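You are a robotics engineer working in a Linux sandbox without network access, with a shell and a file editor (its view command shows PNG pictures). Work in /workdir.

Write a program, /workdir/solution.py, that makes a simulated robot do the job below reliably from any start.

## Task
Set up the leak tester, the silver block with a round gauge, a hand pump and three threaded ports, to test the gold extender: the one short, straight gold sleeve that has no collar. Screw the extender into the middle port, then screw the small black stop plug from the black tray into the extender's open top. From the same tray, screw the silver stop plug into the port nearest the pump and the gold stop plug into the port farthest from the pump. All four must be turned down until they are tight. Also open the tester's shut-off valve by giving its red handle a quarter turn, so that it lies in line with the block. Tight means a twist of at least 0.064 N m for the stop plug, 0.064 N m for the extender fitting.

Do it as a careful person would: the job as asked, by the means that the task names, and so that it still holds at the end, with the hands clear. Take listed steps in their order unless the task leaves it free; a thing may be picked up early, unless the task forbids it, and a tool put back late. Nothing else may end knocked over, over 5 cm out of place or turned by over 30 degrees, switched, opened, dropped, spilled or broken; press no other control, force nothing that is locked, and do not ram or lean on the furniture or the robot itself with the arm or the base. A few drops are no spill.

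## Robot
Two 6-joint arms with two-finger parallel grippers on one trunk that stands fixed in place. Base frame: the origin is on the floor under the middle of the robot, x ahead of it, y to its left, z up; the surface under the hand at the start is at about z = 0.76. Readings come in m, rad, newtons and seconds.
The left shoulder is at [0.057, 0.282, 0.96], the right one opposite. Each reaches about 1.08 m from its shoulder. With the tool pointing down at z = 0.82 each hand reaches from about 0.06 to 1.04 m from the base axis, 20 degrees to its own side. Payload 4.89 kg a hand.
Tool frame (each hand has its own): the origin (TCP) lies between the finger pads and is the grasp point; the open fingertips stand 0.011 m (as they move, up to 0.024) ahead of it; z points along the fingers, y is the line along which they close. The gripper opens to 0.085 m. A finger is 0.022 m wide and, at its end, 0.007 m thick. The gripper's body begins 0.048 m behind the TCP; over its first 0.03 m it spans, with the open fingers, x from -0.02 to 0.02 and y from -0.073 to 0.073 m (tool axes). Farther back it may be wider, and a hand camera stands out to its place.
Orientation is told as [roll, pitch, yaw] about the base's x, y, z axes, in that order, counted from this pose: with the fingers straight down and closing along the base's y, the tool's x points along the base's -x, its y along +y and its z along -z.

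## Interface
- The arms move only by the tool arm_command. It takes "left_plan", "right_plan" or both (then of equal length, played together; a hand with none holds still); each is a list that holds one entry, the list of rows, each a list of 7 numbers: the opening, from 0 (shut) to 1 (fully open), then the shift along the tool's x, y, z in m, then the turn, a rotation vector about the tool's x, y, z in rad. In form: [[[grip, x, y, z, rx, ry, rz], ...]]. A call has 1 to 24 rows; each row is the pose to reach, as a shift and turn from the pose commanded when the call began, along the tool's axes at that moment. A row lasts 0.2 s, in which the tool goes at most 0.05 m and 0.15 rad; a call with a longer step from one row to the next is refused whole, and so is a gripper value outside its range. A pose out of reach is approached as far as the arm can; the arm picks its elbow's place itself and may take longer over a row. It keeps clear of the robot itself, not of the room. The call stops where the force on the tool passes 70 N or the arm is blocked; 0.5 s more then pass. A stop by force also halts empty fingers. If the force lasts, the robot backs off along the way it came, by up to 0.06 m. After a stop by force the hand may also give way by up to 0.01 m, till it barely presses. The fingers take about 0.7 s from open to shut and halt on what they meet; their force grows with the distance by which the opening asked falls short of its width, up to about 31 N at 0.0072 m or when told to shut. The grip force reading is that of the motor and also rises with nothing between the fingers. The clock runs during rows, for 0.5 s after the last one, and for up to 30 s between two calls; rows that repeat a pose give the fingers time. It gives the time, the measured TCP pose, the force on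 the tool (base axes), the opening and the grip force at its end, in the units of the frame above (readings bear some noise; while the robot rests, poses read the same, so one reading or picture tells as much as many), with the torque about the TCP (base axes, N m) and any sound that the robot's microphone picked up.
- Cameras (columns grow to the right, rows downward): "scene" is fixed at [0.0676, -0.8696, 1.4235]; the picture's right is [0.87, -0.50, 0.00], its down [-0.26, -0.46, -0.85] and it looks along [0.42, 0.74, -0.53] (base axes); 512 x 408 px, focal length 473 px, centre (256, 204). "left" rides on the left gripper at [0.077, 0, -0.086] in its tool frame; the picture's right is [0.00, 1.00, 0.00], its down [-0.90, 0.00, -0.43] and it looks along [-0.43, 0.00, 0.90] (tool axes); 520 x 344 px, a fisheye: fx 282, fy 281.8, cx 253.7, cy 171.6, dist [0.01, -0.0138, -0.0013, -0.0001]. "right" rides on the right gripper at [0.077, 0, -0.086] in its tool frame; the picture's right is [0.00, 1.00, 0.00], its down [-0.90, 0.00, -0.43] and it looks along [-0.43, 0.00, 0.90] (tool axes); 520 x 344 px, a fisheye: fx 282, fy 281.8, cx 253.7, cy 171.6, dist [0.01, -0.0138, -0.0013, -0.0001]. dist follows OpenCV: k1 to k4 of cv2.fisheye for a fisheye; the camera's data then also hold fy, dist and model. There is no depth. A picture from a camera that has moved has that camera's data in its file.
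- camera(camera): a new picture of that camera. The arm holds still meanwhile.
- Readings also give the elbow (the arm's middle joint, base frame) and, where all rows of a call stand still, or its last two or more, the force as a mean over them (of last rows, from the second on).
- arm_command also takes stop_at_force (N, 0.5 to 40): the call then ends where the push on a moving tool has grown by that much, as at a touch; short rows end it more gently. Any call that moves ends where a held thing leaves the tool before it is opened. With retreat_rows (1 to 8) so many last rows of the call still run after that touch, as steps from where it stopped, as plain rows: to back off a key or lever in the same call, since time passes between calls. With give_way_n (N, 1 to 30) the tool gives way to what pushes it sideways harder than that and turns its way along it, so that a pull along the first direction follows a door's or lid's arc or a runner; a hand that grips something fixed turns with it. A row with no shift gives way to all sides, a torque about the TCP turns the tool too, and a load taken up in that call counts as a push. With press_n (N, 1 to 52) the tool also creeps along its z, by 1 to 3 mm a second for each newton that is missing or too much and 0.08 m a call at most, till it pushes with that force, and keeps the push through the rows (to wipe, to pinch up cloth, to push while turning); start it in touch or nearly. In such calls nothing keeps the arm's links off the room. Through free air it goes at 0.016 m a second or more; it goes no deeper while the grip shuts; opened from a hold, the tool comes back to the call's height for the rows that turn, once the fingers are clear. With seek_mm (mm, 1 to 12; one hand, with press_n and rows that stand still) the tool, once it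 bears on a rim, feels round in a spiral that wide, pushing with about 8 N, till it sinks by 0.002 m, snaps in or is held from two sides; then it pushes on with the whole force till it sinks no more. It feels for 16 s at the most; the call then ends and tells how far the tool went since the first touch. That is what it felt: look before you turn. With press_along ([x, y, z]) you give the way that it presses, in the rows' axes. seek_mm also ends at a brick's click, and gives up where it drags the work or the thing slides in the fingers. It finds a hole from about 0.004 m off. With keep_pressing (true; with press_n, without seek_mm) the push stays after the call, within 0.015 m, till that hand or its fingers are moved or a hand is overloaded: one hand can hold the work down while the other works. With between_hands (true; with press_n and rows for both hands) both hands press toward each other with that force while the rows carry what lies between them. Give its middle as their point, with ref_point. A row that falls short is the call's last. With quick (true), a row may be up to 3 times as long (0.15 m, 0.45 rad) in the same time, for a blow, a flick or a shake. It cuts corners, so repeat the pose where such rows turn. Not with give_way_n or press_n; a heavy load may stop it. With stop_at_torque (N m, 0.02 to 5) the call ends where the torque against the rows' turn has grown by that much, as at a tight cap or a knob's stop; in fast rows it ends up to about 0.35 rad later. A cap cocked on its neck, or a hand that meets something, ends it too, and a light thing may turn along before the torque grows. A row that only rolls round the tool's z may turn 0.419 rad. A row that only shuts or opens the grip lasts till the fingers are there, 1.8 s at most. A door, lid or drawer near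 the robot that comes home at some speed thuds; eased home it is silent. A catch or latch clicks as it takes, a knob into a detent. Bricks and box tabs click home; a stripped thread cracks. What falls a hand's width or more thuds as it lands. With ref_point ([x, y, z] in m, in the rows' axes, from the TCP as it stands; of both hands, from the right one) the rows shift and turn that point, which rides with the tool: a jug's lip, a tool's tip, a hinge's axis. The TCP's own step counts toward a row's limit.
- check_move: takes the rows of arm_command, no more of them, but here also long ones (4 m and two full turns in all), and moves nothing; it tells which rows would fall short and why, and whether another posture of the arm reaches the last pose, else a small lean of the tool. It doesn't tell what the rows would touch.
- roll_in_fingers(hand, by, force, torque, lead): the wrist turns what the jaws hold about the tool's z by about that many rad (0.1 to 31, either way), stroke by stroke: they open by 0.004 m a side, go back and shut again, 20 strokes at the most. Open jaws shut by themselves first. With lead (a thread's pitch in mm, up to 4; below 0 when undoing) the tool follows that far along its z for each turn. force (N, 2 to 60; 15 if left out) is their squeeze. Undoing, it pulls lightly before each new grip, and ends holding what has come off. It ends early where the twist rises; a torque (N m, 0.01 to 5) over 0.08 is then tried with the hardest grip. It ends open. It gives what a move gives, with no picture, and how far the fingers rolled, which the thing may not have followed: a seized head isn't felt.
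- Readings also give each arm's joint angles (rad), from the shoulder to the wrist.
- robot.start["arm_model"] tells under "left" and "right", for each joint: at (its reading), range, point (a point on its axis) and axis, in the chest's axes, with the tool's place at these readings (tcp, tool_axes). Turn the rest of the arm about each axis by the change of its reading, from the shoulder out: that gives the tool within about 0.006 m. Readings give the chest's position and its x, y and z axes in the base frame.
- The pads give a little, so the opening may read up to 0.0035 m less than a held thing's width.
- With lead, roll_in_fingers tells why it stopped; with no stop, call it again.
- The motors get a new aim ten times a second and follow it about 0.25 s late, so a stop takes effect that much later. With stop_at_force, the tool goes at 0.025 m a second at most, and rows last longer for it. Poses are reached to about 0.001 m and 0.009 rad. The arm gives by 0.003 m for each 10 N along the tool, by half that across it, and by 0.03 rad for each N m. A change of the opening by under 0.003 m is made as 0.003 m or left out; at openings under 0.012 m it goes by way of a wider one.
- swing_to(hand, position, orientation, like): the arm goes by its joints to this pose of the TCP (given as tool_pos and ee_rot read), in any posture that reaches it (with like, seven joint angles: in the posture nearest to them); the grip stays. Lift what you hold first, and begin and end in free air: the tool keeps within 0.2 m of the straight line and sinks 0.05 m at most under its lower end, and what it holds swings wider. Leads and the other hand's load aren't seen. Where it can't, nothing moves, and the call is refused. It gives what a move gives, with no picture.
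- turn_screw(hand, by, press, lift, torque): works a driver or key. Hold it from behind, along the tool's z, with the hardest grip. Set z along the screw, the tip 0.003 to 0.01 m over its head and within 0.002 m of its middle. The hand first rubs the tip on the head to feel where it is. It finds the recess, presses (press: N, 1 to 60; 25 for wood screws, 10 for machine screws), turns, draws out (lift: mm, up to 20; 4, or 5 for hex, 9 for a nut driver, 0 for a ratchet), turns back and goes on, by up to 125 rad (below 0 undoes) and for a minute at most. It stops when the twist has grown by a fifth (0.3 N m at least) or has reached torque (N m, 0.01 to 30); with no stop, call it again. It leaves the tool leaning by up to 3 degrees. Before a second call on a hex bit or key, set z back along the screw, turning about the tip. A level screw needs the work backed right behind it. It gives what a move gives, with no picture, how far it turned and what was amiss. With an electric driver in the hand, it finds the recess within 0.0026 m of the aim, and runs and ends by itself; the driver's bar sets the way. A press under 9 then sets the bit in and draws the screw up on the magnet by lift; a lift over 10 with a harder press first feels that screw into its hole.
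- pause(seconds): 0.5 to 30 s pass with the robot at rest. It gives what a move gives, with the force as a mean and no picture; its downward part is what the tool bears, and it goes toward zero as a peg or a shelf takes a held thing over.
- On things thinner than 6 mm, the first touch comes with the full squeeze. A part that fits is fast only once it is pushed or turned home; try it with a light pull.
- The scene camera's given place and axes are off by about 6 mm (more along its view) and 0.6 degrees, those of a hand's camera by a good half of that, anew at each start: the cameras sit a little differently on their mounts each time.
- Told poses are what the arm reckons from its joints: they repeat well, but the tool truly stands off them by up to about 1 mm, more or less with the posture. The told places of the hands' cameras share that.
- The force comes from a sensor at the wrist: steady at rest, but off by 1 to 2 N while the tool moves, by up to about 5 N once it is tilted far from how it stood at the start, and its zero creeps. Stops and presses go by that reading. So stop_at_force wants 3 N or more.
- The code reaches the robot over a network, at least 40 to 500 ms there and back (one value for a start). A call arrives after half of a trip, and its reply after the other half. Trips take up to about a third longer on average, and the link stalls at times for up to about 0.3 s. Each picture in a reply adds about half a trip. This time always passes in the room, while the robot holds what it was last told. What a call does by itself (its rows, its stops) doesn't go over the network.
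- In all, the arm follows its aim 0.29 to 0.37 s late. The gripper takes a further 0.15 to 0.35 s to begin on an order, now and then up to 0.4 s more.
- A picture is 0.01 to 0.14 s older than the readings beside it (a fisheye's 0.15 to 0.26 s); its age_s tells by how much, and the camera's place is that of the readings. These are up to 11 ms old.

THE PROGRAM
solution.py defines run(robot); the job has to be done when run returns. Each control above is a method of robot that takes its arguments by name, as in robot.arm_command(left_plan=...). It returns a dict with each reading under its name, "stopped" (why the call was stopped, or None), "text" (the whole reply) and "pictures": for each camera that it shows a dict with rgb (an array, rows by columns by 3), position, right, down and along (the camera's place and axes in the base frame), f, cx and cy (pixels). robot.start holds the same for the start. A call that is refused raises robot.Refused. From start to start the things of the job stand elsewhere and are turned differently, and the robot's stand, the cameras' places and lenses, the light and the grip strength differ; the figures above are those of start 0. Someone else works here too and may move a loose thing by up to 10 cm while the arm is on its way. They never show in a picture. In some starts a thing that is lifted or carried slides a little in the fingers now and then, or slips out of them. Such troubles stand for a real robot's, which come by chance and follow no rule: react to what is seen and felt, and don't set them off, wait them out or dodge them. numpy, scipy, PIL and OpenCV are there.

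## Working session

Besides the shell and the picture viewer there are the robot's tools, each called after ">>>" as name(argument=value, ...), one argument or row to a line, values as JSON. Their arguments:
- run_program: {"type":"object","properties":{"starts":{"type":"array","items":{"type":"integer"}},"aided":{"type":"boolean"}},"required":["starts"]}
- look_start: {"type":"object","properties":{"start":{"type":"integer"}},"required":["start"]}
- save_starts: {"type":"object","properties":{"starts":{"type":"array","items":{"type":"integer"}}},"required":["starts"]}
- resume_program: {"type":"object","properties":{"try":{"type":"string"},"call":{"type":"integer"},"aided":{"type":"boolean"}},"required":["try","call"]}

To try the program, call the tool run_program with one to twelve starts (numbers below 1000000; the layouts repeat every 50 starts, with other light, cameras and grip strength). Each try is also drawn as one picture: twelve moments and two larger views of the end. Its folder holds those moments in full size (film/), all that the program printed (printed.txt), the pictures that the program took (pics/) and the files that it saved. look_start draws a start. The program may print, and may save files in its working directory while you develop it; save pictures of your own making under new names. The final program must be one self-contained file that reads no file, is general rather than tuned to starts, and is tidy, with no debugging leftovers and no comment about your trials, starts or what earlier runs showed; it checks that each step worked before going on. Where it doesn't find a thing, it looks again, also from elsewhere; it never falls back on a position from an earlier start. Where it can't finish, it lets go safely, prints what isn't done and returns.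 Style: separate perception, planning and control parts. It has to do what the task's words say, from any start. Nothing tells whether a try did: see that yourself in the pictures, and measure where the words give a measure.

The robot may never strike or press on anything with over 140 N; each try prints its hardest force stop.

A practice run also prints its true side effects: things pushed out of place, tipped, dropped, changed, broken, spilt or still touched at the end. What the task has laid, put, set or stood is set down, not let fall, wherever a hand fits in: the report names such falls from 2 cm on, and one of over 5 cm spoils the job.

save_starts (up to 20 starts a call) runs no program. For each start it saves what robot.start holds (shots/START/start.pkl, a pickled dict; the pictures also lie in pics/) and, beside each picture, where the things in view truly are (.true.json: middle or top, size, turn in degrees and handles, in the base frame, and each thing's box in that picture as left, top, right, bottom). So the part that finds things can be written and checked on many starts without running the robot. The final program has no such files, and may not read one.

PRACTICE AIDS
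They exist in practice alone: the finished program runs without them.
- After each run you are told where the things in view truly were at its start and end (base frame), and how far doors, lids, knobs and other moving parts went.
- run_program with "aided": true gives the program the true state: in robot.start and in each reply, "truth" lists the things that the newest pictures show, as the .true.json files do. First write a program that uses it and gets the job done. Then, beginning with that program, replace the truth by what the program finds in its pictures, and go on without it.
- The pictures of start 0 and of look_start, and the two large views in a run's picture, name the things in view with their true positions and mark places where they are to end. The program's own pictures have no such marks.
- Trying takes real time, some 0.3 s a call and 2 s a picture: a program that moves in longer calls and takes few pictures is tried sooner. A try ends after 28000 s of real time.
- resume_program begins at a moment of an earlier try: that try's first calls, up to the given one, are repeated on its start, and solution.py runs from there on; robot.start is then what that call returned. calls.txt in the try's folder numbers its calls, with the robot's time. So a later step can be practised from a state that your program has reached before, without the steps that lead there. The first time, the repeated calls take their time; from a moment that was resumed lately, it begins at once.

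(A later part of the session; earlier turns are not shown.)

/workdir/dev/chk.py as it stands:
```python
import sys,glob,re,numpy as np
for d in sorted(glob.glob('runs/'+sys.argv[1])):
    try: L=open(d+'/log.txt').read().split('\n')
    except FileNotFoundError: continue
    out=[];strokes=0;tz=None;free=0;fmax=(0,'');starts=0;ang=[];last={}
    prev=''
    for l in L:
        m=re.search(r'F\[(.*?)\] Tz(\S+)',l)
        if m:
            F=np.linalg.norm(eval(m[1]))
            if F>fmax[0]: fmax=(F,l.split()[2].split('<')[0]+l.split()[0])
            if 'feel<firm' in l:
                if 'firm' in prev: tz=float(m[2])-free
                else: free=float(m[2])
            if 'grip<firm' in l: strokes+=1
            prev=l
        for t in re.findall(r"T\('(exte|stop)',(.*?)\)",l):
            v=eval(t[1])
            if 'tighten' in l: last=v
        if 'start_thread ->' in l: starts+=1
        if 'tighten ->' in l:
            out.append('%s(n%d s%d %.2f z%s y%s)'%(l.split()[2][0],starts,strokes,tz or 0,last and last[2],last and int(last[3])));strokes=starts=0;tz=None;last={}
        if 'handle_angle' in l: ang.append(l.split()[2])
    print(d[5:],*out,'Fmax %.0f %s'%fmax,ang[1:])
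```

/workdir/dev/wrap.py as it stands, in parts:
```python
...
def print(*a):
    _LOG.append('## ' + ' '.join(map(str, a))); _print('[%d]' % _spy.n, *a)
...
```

```bash
cd /workdir && cp dev/sol.py solution.py && python3 dev/chk.py '029*'; awk '$1>=256 && $1<=353' runs/029_start137/log.txt | grep -v '^ ' | sed -E 's/ p\[[^,]*,[^,]*,/ z[/; s/ r\[[^,]*,[^,]*,/ yaw[/; s/<tighten//; s/<fit//' | cut -c1-110
```

```text
029_start131 N(n1 s4 0.25 z0.807 y35) N(n1 s4 0.17 z0.817 y-38) N(n1 s4 0.18 z0.802 y-59) N(n1 s3 0.22 z0.802 y67) Fmax 9 nudge250 ['0.0']
029_start137 N(n1 s4 0.13 z0.807 y-61) N(n1 s5 0.13 z0.817 y-44) N(n1 s8 0.16 z0.802 y-59) N(n1 s6 0.16 z0.802 y68) Fmax 9 nudge50 ['0.0175']
256 L move<run_down<insert t467.8 z[0.8259] yaw[0.405] F[0.2,-0.5,0.1] Tz0.0 w0.0258 f0.1 
257 L grip<run_down<insert t469.3 z[0.826] yaw[0.405] F[0.2,-0.9,0.0] Tz0.01 w0.0209 f0.1 
258 L roll<run_down<run_down t478.2 z[0.8262] yaw[0.408] F[0.3,-0.8,-0.2] Tz0.0 w0.0209 f0.1  T('stop',0.495,0
259 L roll<run_down<run_down t487.1 z[0.8259] yaw[0.405] F[0.2,-0.8,-0.1] Tz0.01 w0.0209 f0.0  T('stop',0.495,
260 L roll<run_down<run_down t496.1 z[0.8258] yaw[0.408] F[0.7,-1.0,0.0] Tz-0.01 w0.0209 f0.1  T('stop',0.495,
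261 L roll<run_down<run_down t504.6 z[0.8263] yaw[0.407] F[0.0,-1.1,-0.2] Tz-0.01 w0.0209 f0.0  T('stop',0.495
262 L roll<run_down<run_down t512.9 z[0.8262] yaw[0.408] F[0.5,-0.7,-0.4] Tz0.0 w0.0209 f0.2  T('stop',0.495,0
263 L roll<run_down<run_down t515.2 z[0.8263] yaw[0.41] F[0.3,-1.0,-0.4] Tz0.0 w0.0209 f0.1  T('stop',0.495,0.
264 L move<travel t516.5 z[0.8262] yaw[0.407] F[0.3,-0.7,-0.3] Tz0.0 w0.0209 f0.1 
265 L feel<firm_stroke t517.6 z[0.8262] yaw[0.407] F[0.1,-1.0,-0.5] Tz0.0 w0.0209 f0.0 
266 L grip<firm_stroke t519.0 z[0.8262] yaw[0.407] F[-0.1,-0.9,-0.4] Tz0.0 w0.0175 f20.9 
267 L roll<firm_stroke t520.1 z[0.8262] yaw[0.206] F[0.1,-0.5,0.0] Tz0.01 w0.0175 f21.0  T('stop',0.495,0.251,
268 L roll<firm_stroke t521.2 z[0.8262] yaw[0.005] F[0.1,-0.9,0.0] Tz0.01 w0.0175 f21.6  T('stop',0.495,0.251,
269 L roll<firm_stroke t522.2 z[0.8261] yaw[-0.192] F[0.3,-1.0,0.0] Tz0.02 w0.0175 f20.7  T('stop',0.495,0.251
270 L roll<firm_stroke t523.3 z[0.8261] yaw[-0.394] F[0.2,-0.5,-0.6] Tz0.01 w0.0175 f21.0  T('stop',0.495,0.25
271 L grip t525.1 z[0.8261] yaw[-0.394] F[0.3,-0.5,-0.1] Tz0.0 w0.0217 f0.0 
272 L move t527.6 z[0.8261] yaw[0.403] F[0.0,-0.5,-0.5] Tz0.0 w0.0217 f0.2 
273 L feel<firm_stroke t528.7 z[0.8261] yaw[0.401] F[0.2,-0.6,-0.1] Tz0.0 w0.0217 f0.1 
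274 L grip<firm_stroke t530.0 z[0.8261] yaw[0.401] F[0.5,-1.2,-0.1] Tz-0.01 w0.0175 f21.0 
275 L roll<firm_stroke t531.1 z[0.8261] yaw[0.206] F[0.4,-0.8,-0.1] Tz0.01 w0.0175 f20.7  T('stop',0.495,0.251
276 L roll<firm_stroke t532.2 z[0.8261] yaw[0.003] F[-0.1,-0.3,0.0] Tz0.01 w0.0175 f20.9  T('stop',0.495,0.251
277 L roll<firm_stroke t533.3 z[0.826] yaw[-0.194] F[0.0,-0.7,-0.1] Tz0.02 w0.0175 f20.8  T('stop',0.495,0.251
278 L roll<firm_stroke t534.4 z[0.826] yaw[-0.398] F[0.0,-0.8,0.0] Tz0.03 w0.0175 f20.8  T('stop',0.495,0.251,
279 L grip t535.7 z[0.826] yaw[-0.398] F[-0.2,-0.8,0.3] Tz0.02 w0.0217 f0.0 
280 L move t538.1 z[0.826] yaw[0.401] F[0.4,-0.9,0.2] Tz0.0 w0.0217 f0.1 
281 L feel<firm_stroke t539.3 z[0.826] yaw[0.4] F[-0.1,-0.8,0.1] Tz-0.01 w0.0217 f0.1 
282 L grip<firm_stroke t540.6 z[0.826] yaw[0.4] F[-0.1,-1.3,0.2] Tz0.0 w0.0179 f20.8 
283 L roll<firm_stroke t541.6 z[0.826] yaw[0.204] F[0.1,-0.4,0.0] Tz0.01 w0.0179 f21.1  T('stop',0.495,0.251,0
284 L roll<firm_stroke t542.8 z[0.826] yaw[0.007] F[-0.3,-1.1,-0.1] Tz0.01 w0.0179 f20.9  T('stop',0.495,0.251
285 L roll<firm_stroke t543.9 z[0.8259] yaw[-0.194] F[-0.1,-0.6,-0.2] Tz0.01 w0.0179 f20.6  T('stop',0.495,0.2
286 L roll<firm_stroke t544.9 z[0.8259] yaw[-0.398] F[0.4,-0.6,-0.1] Tz0.01 w0.0179 f20.9  T('stop',0.495,0.25
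287 L grip t546.6 z[0.8259] yaw[-0.398] F[0.2,-0.9,-0.3] Tz0.0 w0.0205 f0.0 
288 L move t549.1 z[0.8259] yaw[0.403] F[-0.1,-0.9,-0.4] Tz0.0 w0.0205 f0.2 
289 L feel<firm_stroke t550.2 z[0.8259] yaw[0.403] F[0.3,-0.7,0.1] Tz-0.01 w0.0205 f0.1 
290 L grip<firm_stroke t551.5 z[0.826] yaw[0.403] F[0.3,-1.5,0.0] Tz0.0 w0.0175 f21.0 
291 L roll<firm_stroke t552.8 z[0.8259] yaw[0.204] F[0.4,-0.9,-0.6] Tz0.02 w0.0175 f21.0  T('stop',0.495,0.251
292 L roll<firm_stroke t553.9 z[0.8259] yaw[0.005] F[0.1,-1.1,0.1] Tz0.01 w0.0175 f20.6  T('stop',0.495,0.251,
293 L roll<firm_stroke t555.0 z[0.8258] yaw[-0.191] F[-0.1,-0.5,-0.3] Tz0.0 w0.0175 f20.5  T('stop',0.495,0.25
294 L roll<firm_stroke t556.0 z[0.8258] yaw[-0.393] F[0.1,-0.9,0.2] Tz0.02 w0.0175 f20.6  T('stop',0.495,0.251
295 L grip t557.7 z[0.8258] yaw[-0.391] F[0.2,-1.0,-0.1] Tz0.0 w0.0205 f0.1 
296 L move t560.2 z[0.8264] yaw[0.405] F[0.1,-0.9,-0.3] Tz0.0 w0.0205 f0.0 
297 L feel<firm_stroke t561.3 z[0.8264] yaw[0.405] F[0.1,-0.9,-0.1] Tz0.0 w0.0205 f0.2 
298 L grip<firm_stroke t562.4 z[0.8264] yaw[0.405] F[0.3,-1.4,0.1] Tz-0.01 w0.0179 f20.6 
299 L roll<firm_stroke t563.5 z[0.8264] yaw[0.205] F[0.1,-1.3,-0.3] Tz0.01 w0.0179 f20.3  T('stop',0.495,0.251
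300 L roll<firm_stroke t564.6 z[0.8263] yaw[0.005] F[0.2,-0.6,0.3] Tz0.01 w0.0179 f21.0  T('stop',0.495,0.251,
301 L roll<firm_stroke t565.7 z[0.8263] yaw[-0.194] F[0.4,-0.7,-0.3] Tz0.0 w0.0179 f21.1  T('stop',0.495,0.251
302 L roll<firm_stroke t566.8 z[0.8263] yaw[-0.391] F[-0.3,-1.3,-0.3] Tz0.0 w0.0179 f20.7  T('stop',0.495,0.25
303 L grip t568.5 z[0.8263] yaw[-0.391] F[-0.1,-1.1,-0.1] Tz-0.01 w0.0209 f0.0 
304 L move t571.0 z[0.8263] yaw[0.408] F[0.1,-0.8,0.1] Tz0.0 w0.0209 f0.0 
305 L feel<firm_stroke t572.0 z[0.8262] yaw[0.408] F[0.2,-0.9,0.2] Tz0.0 w0.0209 f0.1 
306 L grip<firm_stroke t573.3 z[0.8263] yaw[0.406] F[0.2,-0.9,-0.1] Tz-0.01 w0.0175 f20.7 
307 L roll<firm_stroke t574.4 z[0.8262] yaw[0.204] F[0.1,-0.8,0.2] Tz0.02 w0.0175 f20.9  T('stop',0.495,0.251,
308 L roll<firm_stroke t575.5 z[0.8262] yaw[0.007] F[0.0,-0.7,-0.1] Tz0.0 w0.0175 f20.9  T('stop',0.495,0.251,
309 L roll<firm_stroke t576.6 z[0.8261] yaw[-0.196] F[-0.2,-1.0,0.2] Tz0.0 w0.0175 f21.3  T('stop',0.495,0.251
310 L roll<firm_stroke t577.7 z[0.8261] yaw[-0.395] F[0.3,-0.4,0.1] Tz0.0 w0.0175 f20.5  T('stop',0.495,0.251,
311 L grip t579.0 z[0.8261] yaw[-0.395] F[0.1,-1.0,0.4] Tz0.0 w0.0205 f0.1 
312 L move t581.5 z[0.8261] yaw[0.405] F[-0.1,-0.6,-0.3] Tz-0.01 w0.0205 f0.1 
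313 L feel<firm_stroke t582.6 z[0.8261] yaw[0.405] F[-0.2,-0.9,-0.2] Tz-0.01 w0.0205 f0.0 
314 L grip<firm_stroke t583.7 z[0.8261] yaw[0.405] F[0.4,-1.2,0.2] Tz0.0 w0.0179 f20.8 
315 L roll<firm_stroke t584.8 z[0.8261] yaw[0.208] F[0.4,-0.7,0.4] Tz0.01 w0.0179 f20.4  T('stop',0.495,0.251,
316 L roll<firm_stroke t585.8 z[0.8261] yaw[0.005] F[0.2,-0.6,0.1] Tz0.05 w0.0179 f20.5  T('stop',0.495,0.251,
317 L roll<firm_stroke t586.9 z[0.826] yaw[-0.094] F[0.2,-0.8,0.0] Tz0.1 w0.0179 f20.5  T('stop',0.495,0.251,0
318 L feel<firm_stroke t588.0 z[0.826] yaw[-0.094] F[-0.1,-0.5,0.0] Tz0.07 w0.0179 f20.5 
319 L roll<firm_stroke t589.1 z[0.826] yaw[-0.129] F[-0.1,-0.6,0.1] Tz0.1 w0.0179 f20.9  T('stop',0.495,0.251,
320 L feel<firm_stroke t590.2 z[0.826] yaw[-0.129] F[0.0,-0.8,-0.1] Tz0.1 w0.0179 f20.9 
321 L roll<firm_stroke t591.3 z[0.826] yaw[-0.169] F[-0.3,-0.6,-0.3] Tz0.08 w0.0179 f20.6 
322 L roll<firm_stroke t592.4 z[0.826] yaw[-0.211] F[-0.3,-0.4,0.2] Tz0.06 w0.0179 f20.8 
323 L roll<firm_stroke t593.5 z[0.826] yaw[-0.249] F[0.0,-0.9,0.0] Tz0.04 w0.0175 f20.4 
324 L roll<firm_stroke t594.6 z[0.826] yaw[-0.293] F[-0.3,-0.5,0.2] Tz0.08 w0.0175 f20.8 
325 L roll<firm_stroke t595.7 z[0.826] yaw[-0.335] F[-0.1,-0.8,0.2] Tz0.09 w0.0175 f21.1  T('stop',0.495,0.251
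326 L roll<firm_stroke t596.8 z[0.826] yaw[-0.374] F[-0.1,-1.0,-0.1] Tz0.08 w0.0175 f21.2  T('stop',0.495,0.25
327 L roll<firm_stroke t597.9 z[0.826] yaw[-0.414] F[0.0,-1.0,0.3] Tz0.08 w0.0175 f20.5  T('stop',0.495,0.251,
328 L grip t599.2 z[0.826] yaw[-0.414] F[-0.1,-0.5,-0.2] Tz-0.01 w0.0217 f0.0 
329 L move t601.6 z[0.826] yaw[0.407] F[0.3,-0.6,-0.2] Tz0.0 w0.0217 f0.1 
330 L feel<firm_stroke t602.8 z[0.826] yaw[0.407] F[0.0,-0.6,0.2] Tz-0.01 w0.0217 f0.1 
331 L grip<firm_stroke t604.0 z[0.8261] yaw[0.407] F[0.5,-1.7,0.2] Tz0.0 w0.0179 f20.6 
332 L roll<firm_stroke t605.1 z[0.8261] yaw[0.366] F[-0.5,-0.7,0.3] Tz0.12 w0.0179 f21.3 
333 L feel<firm_stroke t606.2 z[0.8261] yaw[0.366] F[0.0,-0.1,0.3] Tz0.11 w0.0179 f20.8 
334 L roll<firm_stroke t607.3 z[0.8261] yaw[0.328] F[-0.1,-0.6,-0.1] Tz0.11 w0.0179 f21.0  T('stop',0.495,0.25
335 L feel<firm_stroke t608.4 z[0.8261] yaw[0.326] F[0.0,-0.7,0.1] Tz0.1 w0.0179 f21.0 
336 L roll<firm_stroke t609.5 z[0.8261] yaw[0.288] F[-0.2,-0.6,0.1] Tz0.12 w0.0179 f20.8  T('stop',0.495,0.251
337 L feel<firm_stroke t610.6 z[0.8261] yaw[0.288] F[0.2,-0.6,0.2] Tz0.11 w0.0179 f20.8 
338 L roll<firm_stroke t611.7 z[0.8261] yaw[0.25] F[-0.2,-0.6,-0.2] Tz0.09 w0.0179 f20.8 
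339 L roll<firm_stroke t612.8 z[0.8261] yaw[0.206] F[-0.3,-0.6,0.2] Tz0.08 w0.0179 f21.2 
340 L roll<firm_stroke t613.9 z[0.8261] yaw[0.164] F[0.2,-0.4,0.0] Tz0.07 w0.0179 f20.8 
341 L roll<firm_stroke t614.9 z[0.8261] yaw[0.131] F[-0.1,-0.7,0.4] Tz0.03 w0.0175 f20.4 
342 L roll<firm_stroke t616.0 z[0.8261] yaw[0.089] F[-0.2,-0.7,0.2] Tz0.06 w0.0175 f20.4 
343 L roll<firm_stroke t617.1 z[0.8261] yaw[0.053] F[0.1,-0.3,-0.1] Tz0.09 w0.0175 f20.6 
344 L roll<firm_stroke t618.2 z[0.8261] yaw[0.012] F[0.2,-0.7,0.2] Tz0.14 w0.0171 f20.7 
345 L feel<firm_stroke t619.3 z[0.8261] yaw[0.012] F[-0.2,-0.4,-0.1] Tz0.11 w0.0171 f20.9 
346 L roll<firm_stroke t620.4 z[0.8261] yaw[-0.026] F[0.0,-1.0,0.1] Tz0.18 w0.0175 f21.0 
347 L feel<firm_stroke t621.5 z[0.8261] yaw[-0.028] F[0.0,-0.8,0.4] Tz0.15 w0.0175 f20.7 
348 L grip t623.2 z[0.8261] yaw[-0.038] F[0.1,-1.0,0.0] Tz-0.01 w0.0217 f0.1 
349 L grip<stands_proud t624.5 z[0.8261] yaw[-0.038] F[-0.2,-0.4,0.5] Tz-0.01 w0.0262 f0.0 
350 L move<rise<stands_proud t626.2 z[0.8403] yaw[-0.038] F[-0.1,-0.7,-0.2] Tz-0.01 w0.0262 f0.0 
351 L grip<stands_proud t627.7 z[0.8403] yaw[-0.038] F[0.3,-0.5,-0.6] Tz0.0 w0.0 f16.7 
352 L probe<stands_proud t629.8 z[0.8315] yaw[-0.038] F[-0.1,-0.7,0.3] Tz0.0 w0.0 f16.7 
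353 L move<rise t631.3 z[0.8751] yaw[-0.038] F[-0.4,-0.6,0.0] Tz-0.01 w0.0 f16.8 
```

```bash
cd /workdir && python3 - <<'E'
import glob,re,numpy as np
rows=[]
for f in sorted(glob.glob('runs/*/log.txt')):
    L=open(f).read().split('\n')
    fs=[float(m.group(1)) for l in L if ('firm_stroke' in l or 'tighten' in l) and 'roll<' in l for m in [re.search(r' w0\.01\d* f([\d.]+)',l)] if m]
    if fs: rows.append((round(float(np.median(fs)),1),f.split('/')[1],len(fs)))
rows.sort()
print(len(rows)); print(rows[:14]); print([r[0] for r in rows])
E
```

```text
51
[(20.8, '022_start25', 96), (20.8, '025_start78', 125), (20.8, '029_start137', 127), (21.8, '023_start66', 105), (21.8, '023_start71', 66), (21.8, '027_start89', 69), (22.8, '014_start6', 49), (22.8, '017_start2', 79), (22.8, '023_start68', 101), (22.9, '025_start70', 51), (23.9, '023_start69', 81), (24.8, '023_start73', 95), (25.7, '027_start86', 71), (25.8, '026_start80', 98)]
[20.8, 20.8, 20.8, 21.8, 21.8, 21.8, 22.8, 22.8, 22.8, 22.9, 23.9, 24.8, 25.7, 25.8, 25.8, 27.8, 27.8, 28.8, 29.8, 30.7, 30.8, 30.8, 31.7, 31.7, 31.9, 33.8, 33.8, 34.8, 34.8, 34.9, 35.8, 36.8, 36.8, 36.8, 37.8, 37.8, 37.8, 37.9, 39.7, 39.8, 40.8, 40.8, 40.8, 41.8, 41.8, 41.8, 41.8, 42.8, 42.9, 43.8, 44.8]
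```

```bash
cd /workdir && cmp dev/sol.py solution.py && cp dev/sol.py dev/sol_030.py && md5sum solution.py && tail -4 solution.py
```

```text
5347d992ccbf92025b138f543184bb7e  solution.py


def run(robot):
    Job(robot).run()
```

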